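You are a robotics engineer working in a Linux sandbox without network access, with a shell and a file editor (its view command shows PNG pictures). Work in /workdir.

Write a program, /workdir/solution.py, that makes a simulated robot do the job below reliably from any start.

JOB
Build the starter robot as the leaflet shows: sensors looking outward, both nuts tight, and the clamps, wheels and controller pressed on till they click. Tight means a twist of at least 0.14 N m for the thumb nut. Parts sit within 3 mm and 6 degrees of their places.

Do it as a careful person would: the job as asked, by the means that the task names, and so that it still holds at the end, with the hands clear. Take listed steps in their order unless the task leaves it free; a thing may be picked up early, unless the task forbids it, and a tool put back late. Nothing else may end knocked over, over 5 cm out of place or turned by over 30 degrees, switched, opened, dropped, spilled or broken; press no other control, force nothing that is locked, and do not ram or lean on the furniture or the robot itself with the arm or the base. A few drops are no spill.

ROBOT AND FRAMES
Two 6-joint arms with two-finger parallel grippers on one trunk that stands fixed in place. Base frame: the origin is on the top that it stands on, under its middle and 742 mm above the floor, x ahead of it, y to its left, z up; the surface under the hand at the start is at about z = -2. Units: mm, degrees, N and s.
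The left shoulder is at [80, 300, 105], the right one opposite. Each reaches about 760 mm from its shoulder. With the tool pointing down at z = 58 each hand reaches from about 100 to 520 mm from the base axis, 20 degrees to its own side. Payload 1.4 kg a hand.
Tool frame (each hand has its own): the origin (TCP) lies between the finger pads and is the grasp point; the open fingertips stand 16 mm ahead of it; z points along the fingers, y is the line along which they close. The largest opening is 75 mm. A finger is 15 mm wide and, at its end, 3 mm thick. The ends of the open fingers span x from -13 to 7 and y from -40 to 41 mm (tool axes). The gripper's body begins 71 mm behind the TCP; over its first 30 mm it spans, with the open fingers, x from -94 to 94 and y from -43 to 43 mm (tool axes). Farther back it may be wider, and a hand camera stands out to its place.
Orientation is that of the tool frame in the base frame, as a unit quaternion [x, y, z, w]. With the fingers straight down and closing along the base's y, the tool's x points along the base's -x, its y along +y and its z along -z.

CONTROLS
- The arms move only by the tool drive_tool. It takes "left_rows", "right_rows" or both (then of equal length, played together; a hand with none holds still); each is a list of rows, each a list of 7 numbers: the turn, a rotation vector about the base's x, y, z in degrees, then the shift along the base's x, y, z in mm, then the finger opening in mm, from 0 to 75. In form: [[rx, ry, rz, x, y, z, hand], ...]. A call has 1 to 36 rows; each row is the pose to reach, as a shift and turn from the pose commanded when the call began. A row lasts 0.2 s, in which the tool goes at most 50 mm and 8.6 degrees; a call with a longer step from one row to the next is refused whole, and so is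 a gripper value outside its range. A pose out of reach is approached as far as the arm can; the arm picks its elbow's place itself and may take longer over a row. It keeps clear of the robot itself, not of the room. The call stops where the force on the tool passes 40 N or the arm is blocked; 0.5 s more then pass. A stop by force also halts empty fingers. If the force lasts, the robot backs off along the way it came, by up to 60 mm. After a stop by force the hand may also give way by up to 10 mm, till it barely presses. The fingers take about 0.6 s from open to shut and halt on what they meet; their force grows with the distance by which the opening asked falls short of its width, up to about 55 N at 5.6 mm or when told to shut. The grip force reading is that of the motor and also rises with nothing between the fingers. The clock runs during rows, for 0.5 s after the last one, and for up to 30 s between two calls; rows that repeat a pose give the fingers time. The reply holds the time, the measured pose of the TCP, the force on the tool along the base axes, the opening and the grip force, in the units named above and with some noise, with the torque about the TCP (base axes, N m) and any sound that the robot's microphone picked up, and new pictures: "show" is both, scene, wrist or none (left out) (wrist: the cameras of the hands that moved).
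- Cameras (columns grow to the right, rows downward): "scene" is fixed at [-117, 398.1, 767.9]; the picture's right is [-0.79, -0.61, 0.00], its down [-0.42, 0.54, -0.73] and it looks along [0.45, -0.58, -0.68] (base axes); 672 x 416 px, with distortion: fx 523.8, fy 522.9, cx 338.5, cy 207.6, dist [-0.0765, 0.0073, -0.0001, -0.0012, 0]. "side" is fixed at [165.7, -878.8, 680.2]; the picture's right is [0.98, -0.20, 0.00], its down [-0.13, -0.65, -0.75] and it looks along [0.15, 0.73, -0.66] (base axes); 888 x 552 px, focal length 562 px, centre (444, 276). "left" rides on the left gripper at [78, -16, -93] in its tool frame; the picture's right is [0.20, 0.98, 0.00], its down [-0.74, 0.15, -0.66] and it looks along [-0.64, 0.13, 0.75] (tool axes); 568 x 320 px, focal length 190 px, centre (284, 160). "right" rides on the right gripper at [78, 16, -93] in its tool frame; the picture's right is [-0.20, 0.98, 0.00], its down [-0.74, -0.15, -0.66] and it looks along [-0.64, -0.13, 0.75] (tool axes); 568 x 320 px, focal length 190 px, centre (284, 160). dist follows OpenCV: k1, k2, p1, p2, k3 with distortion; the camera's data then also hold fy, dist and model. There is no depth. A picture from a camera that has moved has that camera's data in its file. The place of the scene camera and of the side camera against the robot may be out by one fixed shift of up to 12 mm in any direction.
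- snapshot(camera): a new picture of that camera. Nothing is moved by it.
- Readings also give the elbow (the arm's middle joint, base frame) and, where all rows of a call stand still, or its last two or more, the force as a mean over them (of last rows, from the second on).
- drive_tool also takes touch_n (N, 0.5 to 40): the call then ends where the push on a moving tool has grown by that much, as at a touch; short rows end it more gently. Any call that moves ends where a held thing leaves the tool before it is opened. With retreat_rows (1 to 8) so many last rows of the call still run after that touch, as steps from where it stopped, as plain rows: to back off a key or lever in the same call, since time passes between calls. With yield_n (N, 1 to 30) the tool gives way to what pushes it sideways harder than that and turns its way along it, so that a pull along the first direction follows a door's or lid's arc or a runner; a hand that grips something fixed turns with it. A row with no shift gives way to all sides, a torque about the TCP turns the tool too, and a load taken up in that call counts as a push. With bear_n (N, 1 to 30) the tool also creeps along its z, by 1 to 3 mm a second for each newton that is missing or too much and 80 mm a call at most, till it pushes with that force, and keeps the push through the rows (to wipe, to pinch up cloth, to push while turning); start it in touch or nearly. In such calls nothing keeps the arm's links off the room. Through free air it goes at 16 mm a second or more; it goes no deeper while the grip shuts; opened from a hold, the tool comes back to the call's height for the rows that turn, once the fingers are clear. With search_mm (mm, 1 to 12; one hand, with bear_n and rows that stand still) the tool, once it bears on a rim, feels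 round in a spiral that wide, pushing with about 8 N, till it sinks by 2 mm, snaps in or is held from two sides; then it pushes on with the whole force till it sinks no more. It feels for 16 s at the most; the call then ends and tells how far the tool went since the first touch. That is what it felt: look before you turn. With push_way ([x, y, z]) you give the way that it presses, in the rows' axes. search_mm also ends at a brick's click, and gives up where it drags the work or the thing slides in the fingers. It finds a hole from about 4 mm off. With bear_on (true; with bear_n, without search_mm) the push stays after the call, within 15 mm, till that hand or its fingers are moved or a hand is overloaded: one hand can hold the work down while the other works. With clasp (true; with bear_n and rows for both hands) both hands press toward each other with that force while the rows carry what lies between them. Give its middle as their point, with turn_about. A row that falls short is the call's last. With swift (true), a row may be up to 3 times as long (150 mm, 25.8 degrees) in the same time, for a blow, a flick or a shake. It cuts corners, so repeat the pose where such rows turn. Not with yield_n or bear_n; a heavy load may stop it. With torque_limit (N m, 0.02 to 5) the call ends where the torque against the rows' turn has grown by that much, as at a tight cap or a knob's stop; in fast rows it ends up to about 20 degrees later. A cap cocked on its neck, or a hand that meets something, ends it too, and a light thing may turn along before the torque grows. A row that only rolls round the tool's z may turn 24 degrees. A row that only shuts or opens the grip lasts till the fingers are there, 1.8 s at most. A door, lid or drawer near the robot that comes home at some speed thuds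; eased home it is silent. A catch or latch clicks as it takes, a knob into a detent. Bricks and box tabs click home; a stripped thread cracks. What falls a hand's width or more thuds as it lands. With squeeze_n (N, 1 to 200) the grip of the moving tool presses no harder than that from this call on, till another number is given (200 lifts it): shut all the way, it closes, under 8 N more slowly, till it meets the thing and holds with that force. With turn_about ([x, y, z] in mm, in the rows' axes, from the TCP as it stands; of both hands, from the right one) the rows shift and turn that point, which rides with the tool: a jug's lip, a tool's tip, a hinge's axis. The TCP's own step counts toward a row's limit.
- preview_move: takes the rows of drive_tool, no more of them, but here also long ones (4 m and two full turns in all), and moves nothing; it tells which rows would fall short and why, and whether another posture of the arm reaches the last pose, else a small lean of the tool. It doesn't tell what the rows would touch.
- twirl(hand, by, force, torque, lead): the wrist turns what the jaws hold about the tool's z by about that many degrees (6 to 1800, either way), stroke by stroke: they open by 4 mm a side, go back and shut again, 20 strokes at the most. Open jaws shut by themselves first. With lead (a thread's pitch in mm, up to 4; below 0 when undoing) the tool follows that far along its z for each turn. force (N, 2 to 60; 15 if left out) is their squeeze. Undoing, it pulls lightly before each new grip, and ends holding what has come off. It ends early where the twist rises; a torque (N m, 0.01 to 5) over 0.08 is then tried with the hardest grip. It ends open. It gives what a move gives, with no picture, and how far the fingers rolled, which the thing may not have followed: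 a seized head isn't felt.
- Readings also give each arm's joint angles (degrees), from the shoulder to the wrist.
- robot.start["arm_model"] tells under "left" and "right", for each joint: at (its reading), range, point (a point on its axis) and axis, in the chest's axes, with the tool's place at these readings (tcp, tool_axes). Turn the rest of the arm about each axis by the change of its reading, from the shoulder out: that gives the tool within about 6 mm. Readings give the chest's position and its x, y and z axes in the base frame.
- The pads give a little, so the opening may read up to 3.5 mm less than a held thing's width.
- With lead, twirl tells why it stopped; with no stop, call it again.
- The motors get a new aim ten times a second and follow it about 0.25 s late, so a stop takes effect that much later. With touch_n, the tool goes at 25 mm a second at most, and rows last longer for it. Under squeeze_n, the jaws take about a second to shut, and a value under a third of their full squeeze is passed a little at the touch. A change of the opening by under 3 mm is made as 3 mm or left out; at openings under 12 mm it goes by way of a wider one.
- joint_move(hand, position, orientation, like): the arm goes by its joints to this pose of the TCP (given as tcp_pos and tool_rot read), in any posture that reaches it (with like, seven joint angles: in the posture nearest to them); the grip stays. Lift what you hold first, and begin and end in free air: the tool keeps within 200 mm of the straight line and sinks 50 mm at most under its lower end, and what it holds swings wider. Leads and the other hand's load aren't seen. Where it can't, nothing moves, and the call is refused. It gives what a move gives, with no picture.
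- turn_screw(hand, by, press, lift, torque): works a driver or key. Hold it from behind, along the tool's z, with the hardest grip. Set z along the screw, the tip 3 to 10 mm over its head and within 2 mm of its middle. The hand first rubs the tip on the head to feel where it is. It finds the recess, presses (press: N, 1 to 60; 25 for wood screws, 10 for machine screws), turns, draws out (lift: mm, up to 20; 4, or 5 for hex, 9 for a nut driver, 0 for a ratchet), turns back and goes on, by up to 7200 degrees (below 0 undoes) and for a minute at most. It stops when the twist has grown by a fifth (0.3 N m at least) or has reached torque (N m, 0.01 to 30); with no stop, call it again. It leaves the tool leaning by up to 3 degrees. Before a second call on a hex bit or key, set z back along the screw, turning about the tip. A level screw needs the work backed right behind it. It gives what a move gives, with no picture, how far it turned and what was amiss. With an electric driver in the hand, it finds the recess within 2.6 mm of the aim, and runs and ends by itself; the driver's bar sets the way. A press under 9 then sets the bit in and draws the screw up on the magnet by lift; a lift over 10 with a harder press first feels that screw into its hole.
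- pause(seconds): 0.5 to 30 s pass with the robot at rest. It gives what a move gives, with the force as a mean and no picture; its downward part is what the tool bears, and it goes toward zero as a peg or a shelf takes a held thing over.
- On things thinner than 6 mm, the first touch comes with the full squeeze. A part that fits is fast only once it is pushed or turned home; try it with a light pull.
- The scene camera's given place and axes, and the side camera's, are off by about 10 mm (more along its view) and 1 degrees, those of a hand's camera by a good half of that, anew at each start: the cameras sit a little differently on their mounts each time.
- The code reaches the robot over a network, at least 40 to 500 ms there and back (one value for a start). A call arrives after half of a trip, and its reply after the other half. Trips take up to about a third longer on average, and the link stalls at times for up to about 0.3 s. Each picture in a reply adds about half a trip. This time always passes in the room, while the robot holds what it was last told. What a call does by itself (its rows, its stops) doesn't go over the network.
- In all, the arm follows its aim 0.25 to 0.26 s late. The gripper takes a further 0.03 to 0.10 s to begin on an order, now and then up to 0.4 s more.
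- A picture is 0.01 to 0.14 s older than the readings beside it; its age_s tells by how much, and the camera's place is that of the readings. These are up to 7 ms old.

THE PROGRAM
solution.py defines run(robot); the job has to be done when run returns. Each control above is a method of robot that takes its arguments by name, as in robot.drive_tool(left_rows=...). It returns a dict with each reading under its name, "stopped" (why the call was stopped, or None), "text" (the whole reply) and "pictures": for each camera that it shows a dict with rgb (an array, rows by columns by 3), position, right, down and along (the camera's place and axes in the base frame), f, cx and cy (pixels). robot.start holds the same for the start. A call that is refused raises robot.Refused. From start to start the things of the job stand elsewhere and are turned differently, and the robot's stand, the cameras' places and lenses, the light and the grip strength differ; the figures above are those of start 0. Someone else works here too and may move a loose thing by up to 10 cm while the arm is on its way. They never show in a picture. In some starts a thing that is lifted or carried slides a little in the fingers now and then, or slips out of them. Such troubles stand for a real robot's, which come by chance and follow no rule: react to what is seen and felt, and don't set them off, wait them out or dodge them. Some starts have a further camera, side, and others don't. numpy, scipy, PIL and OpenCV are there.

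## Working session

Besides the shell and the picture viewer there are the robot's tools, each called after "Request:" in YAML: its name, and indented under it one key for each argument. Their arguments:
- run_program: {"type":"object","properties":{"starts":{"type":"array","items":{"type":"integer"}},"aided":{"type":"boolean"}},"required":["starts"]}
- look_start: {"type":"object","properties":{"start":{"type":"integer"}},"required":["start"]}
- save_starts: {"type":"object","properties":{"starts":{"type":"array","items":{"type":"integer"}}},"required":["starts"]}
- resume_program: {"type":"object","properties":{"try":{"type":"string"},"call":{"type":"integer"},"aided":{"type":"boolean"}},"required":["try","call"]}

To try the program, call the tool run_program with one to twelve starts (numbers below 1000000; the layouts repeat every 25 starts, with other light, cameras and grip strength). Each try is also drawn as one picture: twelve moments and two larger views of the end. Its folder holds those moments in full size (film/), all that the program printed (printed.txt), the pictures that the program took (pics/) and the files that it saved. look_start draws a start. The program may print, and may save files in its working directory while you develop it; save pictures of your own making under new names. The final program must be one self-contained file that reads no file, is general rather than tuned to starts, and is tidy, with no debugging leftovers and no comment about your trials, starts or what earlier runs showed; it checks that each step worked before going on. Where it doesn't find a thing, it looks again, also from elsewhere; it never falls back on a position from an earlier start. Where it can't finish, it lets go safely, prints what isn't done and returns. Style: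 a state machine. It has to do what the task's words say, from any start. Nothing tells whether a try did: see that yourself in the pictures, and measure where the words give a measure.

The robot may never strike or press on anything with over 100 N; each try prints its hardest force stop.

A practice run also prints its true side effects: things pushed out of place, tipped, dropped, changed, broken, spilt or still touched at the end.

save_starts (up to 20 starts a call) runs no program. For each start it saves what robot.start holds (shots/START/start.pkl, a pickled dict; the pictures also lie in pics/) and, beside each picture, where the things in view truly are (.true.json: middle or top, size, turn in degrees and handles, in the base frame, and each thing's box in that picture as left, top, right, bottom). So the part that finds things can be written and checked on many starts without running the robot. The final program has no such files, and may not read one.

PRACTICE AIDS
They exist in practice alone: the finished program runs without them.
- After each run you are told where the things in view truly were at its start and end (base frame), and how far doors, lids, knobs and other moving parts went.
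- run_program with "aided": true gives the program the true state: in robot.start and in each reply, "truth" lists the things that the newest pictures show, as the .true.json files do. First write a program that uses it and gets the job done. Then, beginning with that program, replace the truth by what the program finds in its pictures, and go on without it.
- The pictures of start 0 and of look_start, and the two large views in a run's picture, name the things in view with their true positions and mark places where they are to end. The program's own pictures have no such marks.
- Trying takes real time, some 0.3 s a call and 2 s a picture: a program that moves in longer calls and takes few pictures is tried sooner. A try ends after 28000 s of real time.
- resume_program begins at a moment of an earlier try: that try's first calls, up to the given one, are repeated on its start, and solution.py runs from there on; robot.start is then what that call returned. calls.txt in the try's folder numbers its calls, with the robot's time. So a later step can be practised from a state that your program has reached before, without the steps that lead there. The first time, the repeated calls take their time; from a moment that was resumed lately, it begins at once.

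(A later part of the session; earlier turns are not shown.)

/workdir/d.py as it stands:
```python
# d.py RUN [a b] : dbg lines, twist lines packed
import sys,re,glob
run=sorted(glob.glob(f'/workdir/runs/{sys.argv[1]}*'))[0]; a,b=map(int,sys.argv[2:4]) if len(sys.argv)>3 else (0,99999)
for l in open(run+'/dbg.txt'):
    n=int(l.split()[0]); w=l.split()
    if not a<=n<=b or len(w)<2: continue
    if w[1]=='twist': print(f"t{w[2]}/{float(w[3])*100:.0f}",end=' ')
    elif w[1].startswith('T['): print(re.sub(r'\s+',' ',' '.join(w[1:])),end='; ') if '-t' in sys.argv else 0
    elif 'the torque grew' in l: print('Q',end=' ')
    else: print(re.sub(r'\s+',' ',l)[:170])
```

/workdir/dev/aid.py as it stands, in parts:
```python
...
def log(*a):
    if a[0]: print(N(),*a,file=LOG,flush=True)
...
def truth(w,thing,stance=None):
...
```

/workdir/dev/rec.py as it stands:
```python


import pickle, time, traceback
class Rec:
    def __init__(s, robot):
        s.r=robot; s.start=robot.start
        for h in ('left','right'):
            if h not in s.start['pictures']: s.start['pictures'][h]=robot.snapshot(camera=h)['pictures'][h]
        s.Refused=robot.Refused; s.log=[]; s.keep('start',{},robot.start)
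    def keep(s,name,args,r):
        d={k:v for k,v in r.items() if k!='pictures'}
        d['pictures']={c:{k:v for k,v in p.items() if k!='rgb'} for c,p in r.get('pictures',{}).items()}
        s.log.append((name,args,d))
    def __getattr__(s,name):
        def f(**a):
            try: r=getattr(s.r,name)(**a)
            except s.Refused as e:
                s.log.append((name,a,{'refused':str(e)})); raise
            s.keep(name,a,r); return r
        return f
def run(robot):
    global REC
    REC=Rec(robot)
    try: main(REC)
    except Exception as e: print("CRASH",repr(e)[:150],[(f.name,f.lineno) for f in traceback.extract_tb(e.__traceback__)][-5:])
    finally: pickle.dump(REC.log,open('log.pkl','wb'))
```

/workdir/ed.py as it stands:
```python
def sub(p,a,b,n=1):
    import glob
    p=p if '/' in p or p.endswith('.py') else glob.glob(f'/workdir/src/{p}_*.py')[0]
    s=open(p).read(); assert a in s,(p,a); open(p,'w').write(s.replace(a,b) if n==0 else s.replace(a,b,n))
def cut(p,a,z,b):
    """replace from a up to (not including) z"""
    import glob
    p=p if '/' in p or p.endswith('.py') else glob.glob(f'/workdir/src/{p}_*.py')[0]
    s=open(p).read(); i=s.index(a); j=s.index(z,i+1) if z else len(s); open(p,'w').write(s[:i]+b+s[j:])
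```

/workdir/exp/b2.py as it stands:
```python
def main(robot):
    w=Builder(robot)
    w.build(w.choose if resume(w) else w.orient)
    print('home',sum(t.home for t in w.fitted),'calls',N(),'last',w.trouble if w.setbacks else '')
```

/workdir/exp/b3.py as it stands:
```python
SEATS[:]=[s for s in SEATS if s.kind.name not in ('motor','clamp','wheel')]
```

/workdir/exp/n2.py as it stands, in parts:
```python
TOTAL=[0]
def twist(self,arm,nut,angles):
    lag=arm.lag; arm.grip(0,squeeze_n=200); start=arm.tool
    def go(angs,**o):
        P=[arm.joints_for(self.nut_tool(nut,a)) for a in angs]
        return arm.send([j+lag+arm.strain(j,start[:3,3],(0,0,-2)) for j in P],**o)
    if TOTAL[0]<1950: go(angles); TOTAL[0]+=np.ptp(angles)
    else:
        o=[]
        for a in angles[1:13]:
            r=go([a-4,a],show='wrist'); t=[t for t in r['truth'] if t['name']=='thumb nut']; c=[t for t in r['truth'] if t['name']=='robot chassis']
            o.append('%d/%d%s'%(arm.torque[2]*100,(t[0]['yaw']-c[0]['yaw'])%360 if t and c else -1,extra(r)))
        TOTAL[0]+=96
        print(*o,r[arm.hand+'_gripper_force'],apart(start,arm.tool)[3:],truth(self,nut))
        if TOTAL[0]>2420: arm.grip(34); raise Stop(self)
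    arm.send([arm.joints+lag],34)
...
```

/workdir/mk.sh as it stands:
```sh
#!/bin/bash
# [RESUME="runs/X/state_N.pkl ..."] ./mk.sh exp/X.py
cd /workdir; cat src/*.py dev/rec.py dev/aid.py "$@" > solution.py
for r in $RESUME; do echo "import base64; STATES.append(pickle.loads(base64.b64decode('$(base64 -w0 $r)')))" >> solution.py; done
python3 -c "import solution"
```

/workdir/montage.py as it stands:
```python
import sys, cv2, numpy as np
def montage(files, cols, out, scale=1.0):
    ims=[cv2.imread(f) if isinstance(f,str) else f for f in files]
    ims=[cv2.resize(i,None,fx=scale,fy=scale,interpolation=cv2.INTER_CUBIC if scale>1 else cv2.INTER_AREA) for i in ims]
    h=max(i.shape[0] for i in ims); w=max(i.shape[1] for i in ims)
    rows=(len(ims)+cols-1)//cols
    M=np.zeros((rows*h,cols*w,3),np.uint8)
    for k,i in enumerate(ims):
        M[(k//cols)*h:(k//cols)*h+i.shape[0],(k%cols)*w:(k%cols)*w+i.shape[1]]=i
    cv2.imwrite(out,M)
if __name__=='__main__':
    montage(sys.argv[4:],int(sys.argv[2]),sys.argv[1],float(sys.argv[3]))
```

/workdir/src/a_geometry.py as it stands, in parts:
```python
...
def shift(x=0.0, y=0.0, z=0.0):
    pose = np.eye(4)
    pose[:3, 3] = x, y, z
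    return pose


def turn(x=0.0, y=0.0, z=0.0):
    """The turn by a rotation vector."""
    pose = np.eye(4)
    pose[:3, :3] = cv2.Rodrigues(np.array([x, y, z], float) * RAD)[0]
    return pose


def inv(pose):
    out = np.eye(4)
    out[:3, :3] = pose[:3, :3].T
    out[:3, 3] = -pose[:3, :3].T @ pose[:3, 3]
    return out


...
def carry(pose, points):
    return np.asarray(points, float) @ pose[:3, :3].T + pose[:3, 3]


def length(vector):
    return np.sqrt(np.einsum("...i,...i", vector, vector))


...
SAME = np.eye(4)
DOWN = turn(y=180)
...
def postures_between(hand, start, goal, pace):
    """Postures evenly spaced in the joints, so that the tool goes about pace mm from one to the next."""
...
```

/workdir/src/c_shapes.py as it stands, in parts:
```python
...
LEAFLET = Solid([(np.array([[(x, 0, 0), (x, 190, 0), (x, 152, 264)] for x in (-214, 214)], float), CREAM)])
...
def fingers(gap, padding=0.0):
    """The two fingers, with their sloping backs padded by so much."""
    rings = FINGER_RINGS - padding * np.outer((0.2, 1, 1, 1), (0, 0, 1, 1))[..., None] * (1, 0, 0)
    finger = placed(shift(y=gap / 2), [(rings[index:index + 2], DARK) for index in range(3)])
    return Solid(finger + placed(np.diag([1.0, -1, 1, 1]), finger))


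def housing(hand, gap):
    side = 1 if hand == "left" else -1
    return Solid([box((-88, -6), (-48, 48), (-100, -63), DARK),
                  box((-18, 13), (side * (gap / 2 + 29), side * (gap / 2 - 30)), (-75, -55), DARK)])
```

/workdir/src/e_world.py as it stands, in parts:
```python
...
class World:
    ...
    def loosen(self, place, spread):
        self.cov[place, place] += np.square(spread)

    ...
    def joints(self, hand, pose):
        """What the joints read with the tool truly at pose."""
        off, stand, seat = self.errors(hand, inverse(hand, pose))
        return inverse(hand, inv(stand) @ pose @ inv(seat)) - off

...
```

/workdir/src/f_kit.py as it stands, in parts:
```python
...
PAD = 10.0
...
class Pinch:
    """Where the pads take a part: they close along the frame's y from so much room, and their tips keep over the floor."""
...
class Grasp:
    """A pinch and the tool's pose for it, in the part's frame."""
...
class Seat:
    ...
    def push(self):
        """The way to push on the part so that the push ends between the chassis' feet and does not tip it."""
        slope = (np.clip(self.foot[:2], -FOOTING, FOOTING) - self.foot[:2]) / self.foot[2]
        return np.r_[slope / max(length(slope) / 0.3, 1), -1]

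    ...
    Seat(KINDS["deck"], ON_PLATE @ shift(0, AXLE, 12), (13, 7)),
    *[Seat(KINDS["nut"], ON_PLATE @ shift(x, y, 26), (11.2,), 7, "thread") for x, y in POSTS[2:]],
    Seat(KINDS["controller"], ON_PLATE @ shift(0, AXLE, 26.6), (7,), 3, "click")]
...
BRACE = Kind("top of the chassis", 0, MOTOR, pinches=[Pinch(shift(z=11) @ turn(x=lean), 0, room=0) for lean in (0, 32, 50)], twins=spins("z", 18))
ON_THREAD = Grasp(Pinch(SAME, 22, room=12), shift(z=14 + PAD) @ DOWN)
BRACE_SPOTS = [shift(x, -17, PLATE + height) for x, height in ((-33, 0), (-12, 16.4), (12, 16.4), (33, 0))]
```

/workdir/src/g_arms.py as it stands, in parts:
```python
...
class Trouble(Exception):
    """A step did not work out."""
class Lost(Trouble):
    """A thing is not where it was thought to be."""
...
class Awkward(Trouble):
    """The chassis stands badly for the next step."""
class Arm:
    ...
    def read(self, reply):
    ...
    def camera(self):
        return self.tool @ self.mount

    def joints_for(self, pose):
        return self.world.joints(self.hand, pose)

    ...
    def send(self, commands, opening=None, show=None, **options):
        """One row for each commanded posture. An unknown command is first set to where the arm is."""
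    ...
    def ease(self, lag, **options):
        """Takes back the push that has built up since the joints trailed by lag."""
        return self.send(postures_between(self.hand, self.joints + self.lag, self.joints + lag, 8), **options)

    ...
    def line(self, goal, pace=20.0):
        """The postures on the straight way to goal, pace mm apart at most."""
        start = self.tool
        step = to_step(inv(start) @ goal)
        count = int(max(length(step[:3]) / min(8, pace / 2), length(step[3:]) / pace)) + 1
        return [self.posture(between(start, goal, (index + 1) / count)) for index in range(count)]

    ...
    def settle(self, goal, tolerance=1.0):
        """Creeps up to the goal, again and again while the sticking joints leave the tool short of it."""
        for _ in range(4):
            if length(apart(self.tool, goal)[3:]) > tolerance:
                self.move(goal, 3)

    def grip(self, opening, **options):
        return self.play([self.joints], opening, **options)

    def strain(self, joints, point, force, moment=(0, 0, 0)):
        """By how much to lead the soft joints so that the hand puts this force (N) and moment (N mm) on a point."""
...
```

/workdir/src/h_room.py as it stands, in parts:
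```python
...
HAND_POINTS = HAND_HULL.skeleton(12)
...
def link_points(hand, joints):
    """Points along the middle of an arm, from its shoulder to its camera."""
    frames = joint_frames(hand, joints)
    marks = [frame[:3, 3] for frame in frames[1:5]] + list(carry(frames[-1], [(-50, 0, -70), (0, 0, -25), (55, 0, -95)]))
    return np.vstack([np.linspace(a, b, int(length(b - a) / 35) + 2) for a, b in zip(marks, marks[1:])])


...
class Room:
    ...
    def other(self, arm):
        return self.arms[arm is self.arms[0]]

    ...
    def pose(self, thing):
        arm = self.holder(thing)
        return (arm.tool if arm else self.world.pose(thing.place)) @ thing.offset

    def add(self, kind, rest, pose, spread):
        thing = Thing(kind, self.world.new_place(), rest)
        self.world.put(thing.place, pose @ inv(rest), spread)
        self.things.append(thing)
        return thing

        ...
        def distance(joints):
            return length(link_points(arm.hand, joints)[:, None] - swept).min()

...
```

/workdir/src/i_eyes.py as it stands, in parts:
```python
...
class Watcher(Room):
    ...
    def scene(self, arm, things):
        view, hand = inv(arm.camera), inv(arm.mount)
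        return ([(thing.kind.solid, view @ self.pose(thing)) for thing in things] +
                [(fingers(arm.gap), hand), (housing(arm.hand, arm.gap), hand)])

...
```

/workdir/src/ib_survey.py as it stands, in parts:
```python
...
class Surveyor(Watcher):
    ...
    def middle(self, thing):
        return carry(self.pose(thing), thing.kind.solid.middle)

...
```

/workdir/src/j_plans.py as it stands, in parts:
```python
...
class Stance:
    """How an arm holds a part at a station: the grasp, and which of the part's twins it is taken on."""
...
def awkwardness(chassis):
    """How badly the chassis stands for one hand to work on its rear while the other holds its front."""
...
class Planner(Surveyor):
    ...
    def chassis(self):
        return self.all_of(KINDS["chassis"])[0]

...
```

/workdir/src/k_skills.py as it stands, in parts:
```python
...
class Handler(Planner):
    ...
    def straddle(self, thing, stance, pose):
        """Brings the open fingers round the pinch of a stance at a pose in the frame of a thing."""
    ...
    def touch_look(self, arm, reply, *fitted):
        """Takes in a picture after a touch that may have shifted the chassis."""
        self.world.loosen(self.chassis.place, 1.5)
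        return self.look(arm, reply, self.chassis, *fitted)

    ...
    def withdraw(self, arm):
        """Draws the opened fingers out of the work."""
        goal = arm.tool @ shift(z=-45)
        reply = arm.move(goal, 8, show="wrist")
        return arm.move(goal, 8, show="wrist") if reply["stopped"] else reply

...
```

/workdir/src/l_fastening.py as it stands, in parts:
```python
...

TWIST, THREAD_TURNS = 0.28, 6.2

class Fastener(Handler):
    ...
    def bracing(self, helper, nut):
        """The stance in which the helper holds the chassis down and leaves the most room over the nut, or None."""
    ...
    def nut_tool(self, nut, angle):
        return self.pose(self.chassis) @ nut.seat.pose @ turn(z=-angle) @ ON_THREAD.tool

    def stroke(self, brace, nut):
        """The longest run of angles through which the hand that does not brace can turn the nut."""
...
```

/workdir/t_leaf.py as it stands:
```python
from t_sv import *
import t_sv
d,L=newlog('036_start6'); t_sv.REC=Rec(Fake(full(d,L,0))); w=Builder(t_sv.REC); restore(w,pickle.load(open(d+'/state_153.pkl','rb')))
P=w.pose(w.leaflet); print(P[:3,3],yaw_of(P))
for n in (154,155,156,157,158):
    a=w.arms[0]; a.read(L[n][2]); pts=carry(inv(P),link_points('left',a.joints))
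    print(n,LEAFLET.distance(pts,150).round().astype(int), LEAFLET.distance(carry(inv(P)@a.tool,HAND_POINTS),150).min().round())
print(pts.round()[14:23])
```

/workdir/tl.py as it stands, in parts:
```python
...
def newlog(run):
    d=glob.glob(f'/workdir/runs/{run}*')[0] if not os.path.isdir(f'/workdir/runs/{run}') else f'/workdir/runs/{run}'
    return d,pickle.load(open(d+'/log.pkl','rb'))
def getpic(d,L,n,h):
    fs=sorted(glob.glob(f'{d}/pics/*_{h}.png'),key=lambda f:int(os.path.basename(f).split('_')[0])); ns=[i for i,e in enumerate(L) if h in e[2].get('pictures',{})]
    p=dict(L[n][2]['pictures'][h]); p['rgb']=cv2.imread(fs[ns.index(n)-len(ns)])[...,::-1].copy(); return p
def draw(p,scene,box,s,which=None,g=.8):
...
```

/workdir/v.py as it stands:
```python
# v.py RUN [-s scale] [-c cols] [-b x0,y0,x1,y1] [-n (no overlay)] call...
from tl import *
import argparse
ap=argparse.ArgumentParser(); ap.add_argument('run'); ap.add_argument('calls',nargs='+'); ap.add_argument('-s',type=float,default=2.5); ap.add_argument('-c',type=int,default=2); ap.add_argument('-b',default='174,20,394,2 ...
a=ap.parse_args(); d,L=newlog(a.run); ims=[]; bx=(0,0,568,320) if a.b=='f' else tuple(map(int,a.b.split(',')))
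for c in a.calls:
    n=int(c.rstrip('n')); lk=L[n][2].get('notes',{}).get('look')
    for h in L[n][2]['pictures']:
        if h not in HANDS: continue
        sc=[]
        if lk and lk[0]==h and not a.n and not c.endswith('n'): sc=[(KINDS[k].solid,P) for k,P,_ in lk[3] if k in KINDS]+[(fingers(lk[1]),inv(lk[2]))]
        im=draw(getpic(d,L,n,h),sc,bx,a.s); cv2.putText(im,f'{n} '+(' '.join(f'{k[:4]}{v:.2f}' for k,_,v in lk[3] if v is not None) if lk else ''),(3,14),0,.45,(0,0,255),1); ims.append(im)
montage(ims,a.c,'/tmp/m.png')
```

Request:
resume_program:
  try: "036_start6"
  call: 350
  aided: true

```text
start 6: the program ran to its end; ended at 1307 s after 162 calls; force stops 0; side effects: sr chassis is still touched; sr deck is still touched; picture: runs/037_start6/film.png
truly, at the start (base frame, mm): robot chassis middle [356.0, -81.0, 23.0], turned -176.0 degrees; square motor middle [185.0, 126.0, 7.0], turned 89.0 degrees; square motor middle [247.0, -67.0, 7.0], turned 85.0 degrees; spacer middle [246.0, 118.0, 11.0], turned 92.0 degrees; spacer middle [199.0, 45.0, 11.0], turned 84.0 degrees; spacer middle [174.0, -144.0, 11.0], turned -146.0 degrees; spacer middle [288.0, -196.0, 11.0], turned -117.0 degrees; deck board middle [380.0, 259.0, 16.0], turned -69.0 degrees; yellow battery middle [389.0, 391.0, 6.0], turned 124.0 degrees; wall sensor middle [284.0, -347.0, 13.0], turned -100.0 degrees; wall sensor middle [457.0, -126.0, 13.0], turned -122.0 degrees; wall sensor middle [438.0, -255.0, 13.0], turned -1.0 degrees; motor clamp middle [231.0, 165.0, 6.0], turned 33.0 degrees; drive wheel middle [144.0, 217.0, 22.0], turned -123.0 degrees; thumb nut middle [301.0, 73.0, 6.0], turned 111.0 degrees; motor clamp middle [421.0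, 17.0, 6.0], turned 18.0 degrees
truly, at the end (base frame, mm): robot chassis middle [345.0, -88.0, 23.0], turned 149.0 degrees; square motor middle [185.0, 126.0, 7.0], turned 89.0 degrees; square motor middle [247.0, -67.0, 7.0], turned 85.0 degrees; spacer middle [292.0, -113.0, 23.0], turned -95.0 degrees; spacer middle [319.0, -80.0, 23.0], turned -93.0 degrees; spacer middle [349.0, -147.0, 23.0], turned 104.0 degrees; spacer middle [364.0, -107.0, 23.0], turned -171.0 degrees; deck board middle [331.0, -112.0, 40.0], turned 150.0 degrees; yellow battery middle [355.0, -73.0, 18.0], turned 149.0 degrees; wall sensor middle [339.0, -33.0, 25.0], turned -165.0 degrees; wall sensor middle [396.0, -68.0, 25.0], turned 105.0 degrees; wall sensor middle [373.0, -42.0, 26.0], turned 149.0 degrees; drive wheel middle [144.0, 217.0, 22.0], turned -123.0 degrees; thumb nut middle [349.0, -147.0, 44.0], turned 3.0 degrees; motor clamp middle [421.0, 17.0, 6.0], turned 18.0 degrees; drive wheel middle [129.0, -192.0, 22.0], turned -101.0 degrees
2/65 4/57 2/49 2/42 7/33 6/25 4/18 1/10 1/2 6/354 6/346 5/339 58.9 [ 1.7  0.7 -0.3] T[356, -85, 23]170/0 [-1  0  1]/0
1/332 5/324 3/316 5/308 5/300 5/293 13/285 10/281 16/276 31/270 21/265 34/260 59.0 [-4.9 -2.1 -0.6] T[354, -86, 23]165/0 [-1  0  0]/0
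0/243 2/243 5/243 1/243 5/243 1/242 2/242 1/242 5/242 -1/242 5/242 5/242 45.1 [-6.1  2.2 -2.5] T[345, -90, 23]153/0 [0 1 0]/0
4/214 3/214 1/214 0/214 4/214 3/214 0/214 2/214 -1/214 6/214 2/214 5/214 45.3 [-4.4 -0.7 -5.4] T[346, -89, 23]151/0 [1 0 0]/0
3/214 4/214 4/214 5/214 2/214 3/214 2/214 0/214 2/214 5/214 7/214 0/214 45.7 [-4.3  0.1 -2.5] T[345, -89, 23]149/0 [ 0 -1  0]/0
CRASH Stop(<<run_path>.Builder object at 0x7f9c0893aa50>) [('main', 2363), ('build', 2139), ('fasten', 2210), ('screw_down', 2105), ('twist', 2358)]
```

```bash
cd /workdir; grep -n ">" runs/037_start6/dbg.txt | cut -c1-140 | head; python3 - <<'E'
from tl import *
d,L=newlog('037_start6')
k=[n for n,(nm,a,r) in enumerate(L) if r.get('right_torque',[0,0,0])[2]>0.3][0]
for n in range(k-3,k+11):
    nm,a,r=L[n]
    h='left' if 'left_rows' in a else 'right'
    T=[(t['name'][-3:],t['centre'][:2],t['yaw']) for t in r.get('truth',[]) if t['name'] in ('thumb nut','robot chassis')]
    lk=r.get('notes',{}).get('look')
    print(n,h[0],len(a.get(h+'_rows',[])),np.round(r[h+'_tcp_pos']).astype(int),r[h+'_joint angles'][-1],r[h+'_force'],r[h+'_torque'][2],r[h+'_finger_gap'],'H',r['left_force'],T,[round(v,2) for kk,_,v in lk[3] if kk=='chassis'] if lk else '')
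E
sed -i 's/LEAFLET.distance(pts,150).round().astype(int), LEAFLET.distance(carry(inv(P)@a.tool,HAND_POINTS),150).min().round()/[round(LEAFLET.distance(p[None],150)) for p in pts[10:]]/' t_leaf.py; python3 t_leaf.py
```

```text
98 r 2 [ 381 -132   58] 0.8 [0.4, -1.7, 1.7] 0.13 20.7 H [-0.3, 0.3, 15.3] [('sis', [356.0, -85.0], 170.0), ('nut', [380.0, -139.0], 95.0)] 
99 r 2 [ 382 -132   58] 7.8 [0.1, 0.3, 2.8] 0.1 20.4 H [-0.8, 0.2, 15.5] [('sis', [356.0, -85.0], 170.0), ('nut', [380.0, -139.0], 91.0)] 
100 r 2 [ 382 -133   58] 14.4 [1.1, -1.7, 2.9] 0.16 20.1 H [-1.5, 0.7, 14.4] [('sis', [356.0, -85.0], 170.0), ('nut', [380.0, -139.0], 86.0)] 
101 r 2 [ 382 -134   57] 21.2 [-1.8, -1.8, 0.1] 0.31 20.1 H [-0.7, 0.5, 15.4] [('sis', [356.0, -85.0], 169.0), ('nut', [379.0, -139.0], 79.0)] 
102 r 2 [ 379 -135   58] 28.3 [2.4, 0.5, 2.1] 0.21 20.1 H [-2.3, 0.6, 16.2] [('sis', [355.0, -86.0], 167.0), ('nut', [376.0, -140.0], 72.0)] 
103 r 2 [ 377 -137   57] 35.0 [2.5, -0.3, 3.0] 0.34 20.4 H [0.3, 0.3, 16.0] [('sis', [354.0, -86.0], 165.0), ('nut', [374.0, -142.0], 65.0)] 
104 r 1 [ 374 -137   57] 35.0 [0.5, 0.5, 0.3] 0.05 34.3 H [-0.5, -0.6, 15.3] [('sis', [354.0, -86.0], 165.0), ('nut', [374.0, -142.0], 65.0)] 
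105 r 17 [ 400 -122   62] -49.0 [1.8, 0.8, 1.5] -0.04 34.0 H [-2.0, 0.1, 16.2] [('sis', [354.0, -86.0], 165.0), ('nut', [373.0, -141.0], 48.0)] [np.float64(0.28)]
106 r 8 [ 386 -130   61] -49.1 [1.8, -0.2, -1.2] -0.04 34.0 H [-3.1, 1.2, 17.6] [('sis', [346.0, -90.0], 154.0), ('nut', [354.0, -148.0], 37.0)] 
107 r 2 [ 385 -130   61] -49.0 [2.8, -1.9, 0.9] -0.01 34.0 H [-3.1, 0.5, 17.5] [('sis', [345.0, -90.0], 154.0), ('nut', [353.0, -148.0], 37.0)] 
108 r 2 [ 384 -130   61] -48.9 [4.1, -1.7, 1.0] 0.01 34.0 H [-2.8, 1.9, 17.3] [('sis', [345.0, -90.0], 153.0), ('nut', [353.0, -148.0], 37.0)] 
109 r 2 [ 383 -130   61] -48.9 [5.0, -0.8, 2.1] -0.01 34.0 H [-3.1, 1.6, 17.3] [('sis', [345.0, -90.0], 153.0), ('nut', [352.0, -148.0], 36.0)] 
110 r 1 [ 368 -128   59] -48.7 [0.5, 0.3, 0.6] 0.03 0.0 H [-0.6, -0.1, 15.8] [('sis', [345.0, -90.0], 153.0), ('nut', [352.0, -149.0], 36.0)] 
111 r 2 [ 367 -128   58] -41.5 [0.9, -1.0, 1.3] 0.0 0.0 H [-1.7, -0.3, 15.5] [('sis', [345.0, -90.0], 153.0), ('nut', [352.0, -149.0], 36.0)] 
[456.3  73.3  -0.2] -81.0
154 [150, 150, 150, 150, 150, 150, 150, 150, 150, 150, 150, 150, 150, 150, 150, 150, 150, 150, 150, 150, 150, 150, 150]
155 [150, 150, 150, 150, 150, 150, 137, 118, 118, 105, 92, 79, 79, 84, 89, 95, 95, 102, 109, 109, 107, 105, 102]
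156 [150, 150, 150, 150, 150, 150, 132, 112, 112, 98, 85, 71, 71, 77, 82, 88, 88, 96, 104, 104, 102, 101, 99]
157 [150, 150, 150, 150, 150, 150, 132, 111, 111, 98, 84, 71, 71, 77, 83, 89, 89, 98, 107, 107, 106, 105, 104]
158 [150, 150, 150, 150, 150, 150, 134, 113, 113, 100, 86, 72, 72, 78, 84, 90, 90, 99, 108, 108, 107, 106, 104]
[[ -5. -71. 230.]
 [ 17. -48. 227.]
 [ 39. -26. 224.]
 [ 61.  -4. 221.]
 [ 61.  -4. 221.]
 [ 62.  -2. 196.]
 [ 64.  -1. 172.]
 [ 65.   1. 147.]
 [ 65.   1. 147.]]
```

```bash
cd /workdir && cat >> t_leaf.py <<'E'
print([round(LEAFLET.distance(carry(inv(P)@a.tool,HAND_POINTS),150))])
a.read(L[155][2]); im=draw(getpic(d,L,155,'left'),[(LEAFLET,inv(a.camera)@P)],(0,0,568,320),1.0)
f=sorted(glob.glob(d+'/film/*.png')); print(L[157][2]['clock'],[x.split('/')[-1] for x in f])
b=cv2.imread([x for x in f if int(x.split('_')[-1][:-5])>L[160][2]['clock']][0]); print(b.shape)
montage([im,cv2.resize(b,(568,int(568*b.shape[0]/b.shape[1])))[:320]],2,'/tmp/m.png')
E
python3 t_leaf.py | tail -3; sed -n 51,76p src/ib_survey.py
```

```text
[18]
1326.8 ['00_0s.png', '01_90s.png', '02_146s.png', '03_224s.png', '04_327s.png', '05_454s.png', '06_689s.png', '07_944s.png', '08_1231s.png', '09_1438s.png', '10_1682s.png', '11_1956s.png']
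(400, 640, 3)
    def locate_leaflet(self):
        """Finds the leaflet in the first pictures, or else with the arms tucked in and turned to and fro."""
        fixed = [data for camera, data in self.robot.start["pictures"].items() if camera not in HANDS]
        for swing in (None, 0, 35, -35, 70):
            for arm in self.arms * (swing is not None):
                goal = folded(self.views[HANDS.index(arm.hand)][1][0] + max(swing, 0) * INWARD[arm.hand], roll=swing)
                reply = self.follow(arm, postures_between(arm.hand, arm.joints, goal, 30), NARROW, show="both")
                self.views.append((arm, arm.joints, Picture(reply["pictures"][arm.hand])))
                fixed[0] = reply["pictures"]["scene"]
            pose, score = find_leaflet([(Picture(data), stated_camera(data)) for data in fixed] + self.hand_views())
            if score > LEAFLET_FOUND:
                self.leaflet = self.add(KINDS["leaflet"], SAME, pose, 0)
                return
        raise Trouble("the leaflet was not found")

    def refine_leaflet(self):
        pose, score = find_leaflet(self.hand_views()[-10:], self.pose(self.leaflet))
        if score > LEAFLET_FOUND:
            self.world.put(self.leaflet.place, pose, 0)

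    def kit_area(self, points):
        """How likely a part is to lie at these points: the kit is spread in front of the leaflet and beside it."""
        along, back, _ = np.moveaxis(carry(inv(self.pose(self.leaflet)), points), -1, 0)
        return (np.clip((590 - np.abs(along)) / 170, 0, 1) * np.clip((560 + back) / 160, 0, 1) *
                (back < np.where(np.abs(along) < 200, 20, 170)))
```

View /tmp/m.png

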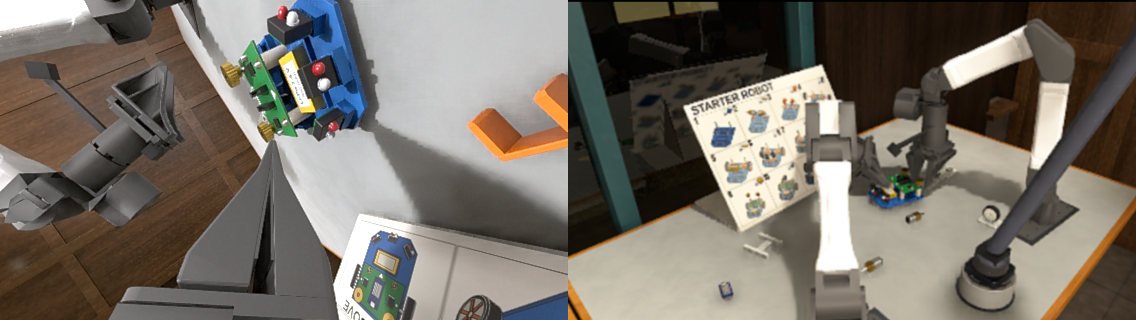

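```bash
cd /workdir
python3 - <<'E'
from ed import *
sub('h','''    """Points along the middle of an arm, from its shoulder to its camera."""''','''    """Points along the middle of an arm, from its shoulder by way of its wrist motor to its camera."""''')
sub('h','''    marks = [frame[:3, 3] for frame in frames[1:5]] + list(carry(frames[-1], [(-50, 0, -70), (0, 0, -25), (55, 0, -95)]))''',
'''    marks = [*(frame[:3, 3] for frame in frames[1:4]), *carry(frames[4], [(-50, 0, 0), (0, 0, 0)]),
             *carry(frames[-1], [(-50, 0, -70), (0, 0, -25), (55, 0, -95)])]''')
sub('f','ON_THREAD = Grasp(Pinch(SAME, 22, room=12), shift(z=14 + PAD) @ DOWN)','ON_THREAD = Grasp(Pinch(SAME, 22, room=11), shift(z=14 + PAD) @ DOWN @ shift(1.3))')
sub('f','(11.2,), 7, "thread")','(11.2,), 5.5, "thread")')
sub('f','length(slope) / 0.3','length(slope) / 0.24')
sub('l','TWIST, THREAD_TURNS = 0.28, 6.2','SNUG_TWIST, TIGHT_TWIST, THREAD_TURNS = 0.14, 0.27, 6.2')
cut('l','    def twist(',None,'''    def twist(self, arm, nut, angles, snug):
        """Turns a nut through one stroke, a snug one step by step, and lets go; gives the twist that it stood."""
        def turn_through(angles, **options):
            postures = [arm.joints_for(self.nut_tool(nut, angle)) for angle in angles]
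            return arm.send([joints + lag + arm.strain(joints, self.middle(nut), (0, 0, -2)) for joints in postures], **options)

        lag, twists = arm.lag, [0]
        arm.grip(0, squeeze_n=200)
        if abs(arm.gap - ON_THREAD.pinch.width) > 4:
            arm.grip(ON_THREAD.pinch.gap)
            raise Trouble("the fingers missed the nut")
        if snug:
            for angle in np.arange(angles[0] + 5, min(angles[0] + 60, angles[-1]), 5):
                turn_through([angle - 2.5, angle])
                twists.append(arm.torque[2])
                if np.mean(twists[-2:]) > TIGHT_TWIST:
                    break
        elif turn_through(angles, torque_limit=0.2)["stopped"]:
            twists, self.other(arm).command = [SNUG_TWIST], None
        else:
            twists = [min(arm.torque[2], SNUG_TWIST)]
        log("  twist", len(twists), np.mean(twists[-2:]))
        arm.send([arm.joints + lag], ON_THREAD.pinch.gap)
        return np.mean(twists[-2:])

    def turn_back(self, arm, nut, angles):
        """Lifts the open fingers off a nut, turns them back to the start of their stroke and sets them on again."""
        over = shift(z=-15)
        marks = [arm.joints_for(arm.tool @ over)] + [arm.joints_for(self.nut_tool(nut, angle) @ over) for angle in angles[::-1]]
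        marks = [joints for joints in marks[:-1] if joints[5] <= marks[0][5]] + marks[-1:]
        postures = arm.line(arm.tool @ over, 5) + [joints for pair in zip(marks, marks[1:]) for joints in postures_between(arm.hand, *pair, 48)]
        self.touch_look(arm, arm.send(np.add(postures + marks[-1:], arm.free_lag), show="wrist"))
        arm.settle(self.nut_tool(nut, angles[0]) @ over, 3)
        arm.settle(self.nut_tool(nut, angles[0]), 1.5)
        log("    ", truth(self, nut))

    def screw_down(self, nut):
        """Turns a nut down stroke by stroke till it is tight, while the other hand holds the chassis."""
        braces = filter(None, (self.bracing(arm, nut) for arm in self.arms))
        brace, angles = max(((brace, self.stroke(brace, nut)) for brace in braces), key=lambda way: len(way[1]), default=(None, []))
        log("brace", brace and (brace.arm.hand, round(brace.cost)), 8 * len(angles))
        if len(angles) < (12 if awkwardness(self.pose(self.chassis)) > 3 and self.slides < 2 else 5):
            raise Awkward("the two hands have no room at the nut")
        helper, arm, twist = brace.arm, self.other(brace.arm), 0
        self.straddle(self.chassis, brace, inv(self.pose(self.chassis)) @ brace.station.pose)
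        lag, helper.busy = helper.lag, True
        bearing = lag + helper.strain(helper.joints, carry(helper.tool, (0, 0, 16)), (0, 0, -22))
        helper.ease(bearing)
        self.world.loosen(self.chassis.place, 2)
        self.straddle(self.chassis, Stance(None, arm, ON_THREAD, turn(z=-angles[0]), 0), nut.seat.pose)
        for _ in range(int(1.4 * 360 * THREAD_TURNS / np.ptp(angles)) + 6):
            twist = self.twist(arm, nut, angles, twist >= SNUG_TWIST)
            if twist > TIGHT_TWIST:
                nut.home, nut.offset = True, nut.seat.pose
                break
            if helper.command is None:
                helper.ease(bearing)
            self.turn_back(arm, nut, angles)
        self.touch_look(arm, self.withdraw(arm))
        helper.ease(lag)
        self.touch_look(helper, self.withdraw(helper))
        helper.busy = False


''')
sub('i','''        view, hand = inv(arm.camera), inv(arm.mount)
        return ([(thing.kind.solid, view @ self.pose(thing)) for thing in things] +
                [(fingers(arm.gap), hand), (housing(arm.hand, arm.gap), hand)])''','''        view, hand, other = inv(arm.camera), inv(arm.mount), self.other(arm)
        return ([(thing.kind.solid, view @ self.pose(thing)) for thing in things] +
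                [(fingers(arm.gap), hand), (housing(arm.hand, arm.gap), hand)] + [(fingers(other.gap), view @ other.tool)] * other.busy)''')
E
sed -n '/def travel/,/def make_way/p' src/h_room.py | head -8; RESUME="runs/029_start11/state_338.pkl runs/029_start6/state_330.pkl" ./mk.sh exp/b3.py exp/b2.py
```

```text
    def travel(self, arm, goal, opening=None, **options):
        """Takes the arm to the posture goal; the other arm first gets out of its way, unless it is at work."""
        postures = self.route(arm, goal, max(arm.gap, opening or 0))
        if not self.other(arm).busy:
            self.make_way(self.other(arm), np.vstack([link_points(arm.hand, joints) for joints in postures]))
        return self.follow(arm, postures, opening, **options)

    def make_way(self, arm, swept):
```

```bash
cd /workdir && python3 - <<'E'
from ed import *
sub('l','raise Trouble("the fingers missed the nut")','raise Lost(nut) if self.setbacks else Trouble("the fingers missed the nut")')
E
RESUME="runs/029_start11/state_338.pkl runs/029_start6/state_330.pkl" ./mk.sh exp/b3.py exp/b2.py
```

```text
(no output)
```

Request:
resume_program:
  try: "029_start11"
  call: 338
  aided: true

```text
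start 11: the program ran to its end; ended at 1817 s after 466 calls; force stops 0; side effects: none; picture: runs/038_start11/film.png
truly, at the start (base frame, mm): robot chassis middle [286.0, 73.0, 16.0], turned -83.0 degrees; square motor middle [237.0, 164.0, -1.0], turned 104.0 degrees; square motor middle [274.0, -61.0, -1.0], turned 83.0 degrees; spacer middle [300.0, 151.0, 3.0], turned -128.0 degrees; spacer middle [162.0, -224.0, 3.0], turned -113.0 degrees; spacer middle [146.0, 41.0, 3.0], turned 160.0 degrees; spacer middle [383.0, -38.0, 3.0], turned 116.0 degrees; deck board middle [344.0, 268.0, 8.0], turned -95.0 degrees; yellow battery middle [404.0, 141.0, -1.0], turned -109.0 degrees; wall sensor middle [175.0, -146.0, 5.0], turned -10.0 degrees; wall sensor middle [182.0, -2.0, 5.0], turned 16.0 degrees; wall sensor middle [362.0, -333.0, 5.0], turned -63.0 degrees; motor clamp middle [464.0, -50.0, -2.0], turned -62.0 degrees; drive wheel middle [251.0, 298.0, 15.0], turned -77.0 degrees; thumb nut middle [479.0, -217.0, -1.0], turned -42.0 degrees; motor clamp middle [182.0, 142.0, -2.0], turned -122.0 degrees
truly, at the end (base frame, mm): robot chassis middle [307.0, 67.0, 16.0], turned -17.0 degrees; square motor middle [237.0, 164.0, -1.0], turned 104.0 degrees; square motor middle [274.0, -61.0, -1.0], turned 83.0 degrees; spacer middle [289.0, 122.0, 15.0], turned -11.0 degrees; spacer middle [353.0, 103.0, 15.0], turned -102.0 degrees; spacer middle [284.0, 80.0, 15.0], turned 35.0 degrees; spacer middle [334.0, 65.0, 15.0], turned -17.0 degrees; deck board middle [315.0, 92.0, 32.0], turned -17.0 degrees; yellow battery middle [302.0, 50.0, 12.0], turned -17.0 degrees; wall sensor middle [262.0, 34.0, 18.0], turned -61.0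 degrees; wall sensor middle [328.0, 14.0, 19.0], turned 29.0 degrees; wall sensor middle [291.0, 14.0, 17.0], turned -19.0 degrees; motor clamp middle [464.0, -50.0, -2.0], turned -62.0 degrees; drive wheel middle [251.0, 298.0, 15.0], turned -77.0 degrees; thumb nut middle [290.0, 123.0, 40.0], turned -72.0 degrees; motor clamp middle [182.0, 142.0, -2.0], turned -122.0 degrees
home 10 calls 465 last the chassis was not found
```

```bash
cd /workdir; python3 d.py 038
```

```text
0 plan nut 0 right [ 198.9 -208.2] [333.3 11.6] [0, 0] 
9 picked -1.4 [ 0. -0.3 0. -1.6 -0.1 -0.3] 
14 above [-0.1 0.2 -0.1 0.4 -0.7 12.7] T[283, 49, 16]-89/0 - 
15 in [ 0.4 0.2 -0.1 0.2 1.1 11.9] [-0.3 0. -1.5] T[283, 49, 16]-89/0 - 
16 wiggled [ 0.4 0.1 -0.1 -1.7 -0.8 11.8] [-0.8 -0.2 -0.4] T[283, 49, 16]-89/0 - 
17 in [ 0.5 0.4 0.4 -2.3 -0.4 10.7] [0.1 0.9 0.3] T[283, 49, 16]-89/0 - 
18 in [ 0.6 0.4 0.4 -2.6 0.1 10.7] [-0.6 0.9 0.7] T[283, 49, 16]-89/0 - 
21 wiggled [ 0.2 0.7 0.3 3.2 -0.9 7.9] [1.1 1.3 0. ] T[283, 48, 16]-90/0 - 
22 in [0.4 0.1 0.8 0.6 1.2 6.6] [-1. -0.4 -0.5] T[283, 48, 16]-90/0 - 
23 in [ 0.4 0.2 -0.4 0. 0.2 6.6] [-0.3 -1. -0.7] T[283, 49, 16]-89/0 - 
25 release 10.0 -0.3 
26 fitted nut False 5.9 0.52 T[282, 49, 16]-89/0 - 
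26 brace ('left', 21) 120 
t1/6 t1/8 t1/3 t1/2 t1/8 t1/6 t1/8 t1/3 t1/4 t1/3 t1/7 t1/-1 t1/7 t1/4 t1/8 t1/6 t1/5 t1/5 t1/5 t1/14 t4/42 190 plan nut 3 right [ 477.7 -224.9] [335.7 69.6] [0, 0] 
203 picked -1.4 [ 0. -0.6 -0. 0.2 -0.1 0.3] 
208 above [-0.3 -0.3 0. -0.3 -0.6 11. ] T[280, 48, 16]-99/0 [-2 -2 11]/1 
209 in [ 0. 0.4 0.2 -0.8 -1. 10.4] [2. 1.3 3.2] T[280, 48, 16]-99/0 [-3 -3 11]/0 
211 wiggled [ 0.2 0.7 0.2 0.7 2.8 10.8] [2.7 3.4 2.2] T[280, 48, 16]-99/0 [-1 2 11]/1 
212 in [ 0.5 0.6 0.1 1.1 2.7 10.5] [2.3 1.5 3.2] T[280, 48, 16]-99/0 [ 0 2 11]/1 
214 wiggled [ 0.5 0.2 0.1 0. -0.6 10.6] [2.2 2.3 0.5] T[280, 48, 16]-99/0 [-1 -1 11]/0 
215 in [0.6 0.3 0.1 0.2 0.1 9.7] [ 0.4 -0.1 0.2] T[280, 48, 16]-98/0 [-1 0 10]/0 
217 wiggled [0.5 0.1 0.1 3. 1.2 6.2] [ 2.5 4. -0.3] T[280, 47, 16]-99/0 [0 0 6]/0 
218 in [0.5 0.2 1. 0.3 1.1 5.2] [-1.4 -1.2 -0.2] T[280, 47, 16]-99/0 [0 1 6]/0 
219 in [0.5 0.2 0.7 0.4 0.9 5.4] [ 0.4 0.1 -0.2] T[280, 47, 16]-99/0 [0 1 6]/0 
221 release 10.0 -0.4 
222 fitted nut False 7.5 0.5 T[280, 47, 16]-99/0 [0 0 5]/0 
222 brace ('right', 20) 64 
222 TROUBLE the two hands have no room at the nut [('fasten', 2227), ('screw_down', 2118)] 
222 slide right [ 0. 0. 105. 15. 0. 0.] 21 0 4 
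233 release 4.800000000000001 0.2 
235 brace ('right', 17) 72 
t1/0 t1/1 Q t1/14 t12/7 t1/2 t1/1 t1/8 Q t1/14 t12/4 t1/5 t1/4 t1/5 Q t1/14 t12/5 t1/7 t1/5 403 TROUBLE the fingers missed the nut [('fasten', 2227), ('screw_down', 2127), ('twist', 2086)] 
407 brace ('right', 20) 72 
409 TROUBLE the chassis is not where it was [('fasten', 2227), ('screw_down', 2120), ('straddle', 1807), ('watch', 1797)] 
437 TROUBLE the chassis was not found [('seek_chassis', 2192)] 
465 TROUBLE the chassis was not found [('seek_chassis', 2192)] 
```

```bash
cd /workdir && python3 d.py 038 230 410 -t | cut -c1-1200; python3 v.py 038_start11 234 248 398 409 -s 1.0 -c 2 -b f;  python3 - <<'E'
from tl import *
d,L=newlog('038_start11')
print([(n,round(v,2)) for n,(nm,a,r) in enumerate(L) if 225<n<410 and 'look' in r.get('notes',{}) for kk,_,v in r['notes']['look'][3] if kk=='chassis' and v is not None for v in [float(v)]])
E
```

```text
233 release 4.800000000000001 0.2 
235 brace ('right', 17) 72 
t1/0 T[297, 52, 16]3/0 [1 0 5]/0; t1/1 T[297, 52, 16]2/0 [0 0 5]/0; Q t1/14 T[297, 54, 16]3/1 [1 0 5]/1; t12/7 T[297, 54, 16]3/0 [1 0 5]/0; t1/2 T[297, 54, 16]3/0 [1 0 5]/0; t1/1 T[298, 54, 16]3/0 [0 0 4]/0; t1/8 T[298, 54, 16]3/0 [0 0 4]/0; Q t1/14 T[295, 56, 16]2/0 [0 0 4]/0; t12/4 T[295, 56, 16]2/0 [0 0 4]/0; t1/5 T[295, 56, 16]2/0 [0 0 4]/0; t1/4 T[295, 56, 16]2/0 [0 0 4]/0; t1/5 T[295, 56, 16]2/0 [0 0 4]/0; Q t1/14 T[295, 58, 16]5/0 [0 0 4]/0; t12/5 T[295, 58, 16]5/0 [1 0 3]/0; t1/7 T[296, 58, 16]5/0 [0 0 3]/0; t1/5 T[310, 65, 19]-9/7 [ 3 -1 8]/7; 403 TROUBLE the fingers missed the nut [('fasten', 2227), ('screw_down', 2127), ('twist', 2086)] 
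407 brace ('right', 20) 72 
409 TROUBLE the chassis is not where it was [('fasten', 2227), ('screw_down', 2120), ('straddle', 1807), ('watch', 1797)] 
[(226, 0.42), (235, 0.43), (236, 0.42), (237, 0.48), (239, 0.47), (245, 0.52), (246, 0.52), (248, 0.5), (256, 0.48), (262, 0.5), (269, 0.49), (286, 0.5), (292, 0.5), (301, 0.5), (309, 0.49), (316, 0.44), (333, 0.52), (340, 0.55), (347, 0.54), (354, 0.52), (363, 0.48), (379, 0.47), (385, 0.48), (393, 0.16), (409, 0.14)]
```

```bash
cd /workdir && python3 v.py 038_start11 385n 393n 409 240 -s 1.0 -c 2 -b f;  python3 - <<'E'
from tl import *
d,L=newlog('038_start11')
for n in [*range(263,270),*range(385,408)]:
    nm,a,r=L[n]
    if 'left_force' not in r: continue
    h='left' if 'left_rows' in a else 'right'
    print(n,h[0],len(a.get(h+'_rows',[])),np.round(r['left_tcp_pos']).astype(int),round(r['left_joint angles'][-1]),np.round(r['left_force']).astype(int),r['left_torque'][2],round(r['left_finger_gap']),'H',np.round(r['right_tcp_pos']).astype(int),np.round(r['right_force']).astype(int),r.get('heard') or '')
print(L[385][2]['right_joint angles'],L[385][2]['left_joint angles'])
E
```

```text
263 l 6 [266 106  53] -51 [0 0 1] 0.02 34 H [315  39  27] [-2  1 18] 
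264 l 1 [266 106  53] -51 [0 1 2] 0.02 21 H [315  39  27] [-1  0 18] 
265 l 9 [264 107  54] -67 [-1  1 -1] 0.01 21 H [312  42  36] [1 1 1] 
266 l 1 [266 107  52] -67 [0 1 0] -0.02 33 H [313  41  34] [-1  0  1] 
267 r 0 [266 107  52] -67 [-2  1  0] 0.03 33 H [312  42  34] [0 1 0] 
268 r 15 [266 107  52] -67 [-1  1 -1] 0.03 33 H [314  39  27] [-1  0 20] 
269 l 7 [267 104  67] -51 [0 1 0] -0.01 33 H [314  39  27] [ 0  1 21] 
385 l 14 [264 108  68] -49 [-1  1  0] 0.01 33 H [326  42  28] [ 0  0 21] 
386 l 2 [264 110  67] -49 [-1  1  0] 0.01 33 H [326  42  28] [ 0  1 19] 
387 l 5 [264 112  55] -49 [ 1 -1  1] -0.03 33 H [326  42  28] [ 0  1 20] 
388 l 1 [262 112  52] -49 [-1  2 -1] -0.01 33 H [326  42  28] [ 1  0 21] 
389 l 1 [264 112  52] -49 [ 1 -1 -1] -0.02 33 H [326  42  28] [-1  0 20] 
390 l 1 [263 112  52] -49 [-1  0  0] 0.03 20 H [326  42  28] [ 1  0 21] 
391 l 9 [265 111  50] -112 [ 2 -2  1] 0.05 20 H [328  43  28] [-1  0 20] 
392 l 1 [266 112  52] -112 [0 1 2] 0.03 33 H [332  43  26] [ 0  2 20] 
393 l 14 [264  98  73] -50 [-2 -2  3] -0.07 33 H [345  43  19] [ 1 -1 18] 
394 l 5 [266 102  72] -49 [-2 -3  8] -0.1 33 H [345  43  19] [ 0  2 18] 
395 l 4 [269 106  72] -49 [-1 -4  7] -0.09 33 H [346  43  19] [-1  2 17] 
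396 l 4 [269 106  72] -49 [ 0 -4  8] -0.07 33 H [346  42  18] [ 0  1 19] 
397 l 3 [269 107  72] -49 [ 0 -5  8] -0.08 33 H [346  42  18] [-1  1 19] 
398 l 7 [264 111  61] -49 [-3 -3 10] -0.13 33 H [340  43  21] [-2  3 21] 
399 l 3 [263 113  57] -49 [-3 -4  9] -0.11 33 H [337  43  22] [-2  3 21] 
400 l 2 [263 113  56] -49 [-2 -1  8] -0.09 33 H [337  44  22] [-1  2 21] 
401 l 2 [264 113  56] -49 [-3 -1  8] -0.06 33 H [337  44  22] [-1  1 22] 
402 l 1 [269 118  42] -50 [ 0  1 -1] 0.03 0 H [340  43  20] [ 0  1 18] 
403 l 1 [263 122  43] -49 [0 1 0] -0.04 33 H [342  43  20] [ 0  1 17] 
404 r 0 [262 121  43] -49 [ 1 -1  0] 0.02 33 H [346  40  14] [ 1  1 16] 
405 l 5 [263 122  78] -49 [ 1  0 -1] -0.02 33 H [346  40  14] [ 1  0 16] 
406 r 0 [263 122  78] -49 [ 1 -1 -2] -0.02 33 H [342  43  21] [0 0 1] 
407 r 9 [263 122  78] -49 [0 0 0] 0.0 33 H [357   6  68] [-2 -1 -1] 
[35.5, 40.7, 0.0, 83.6, 47.1, 46.6, 18.9] [49.6, 10.6, 0.0, 106.2, 64.9, 89.1, -49.2]
```

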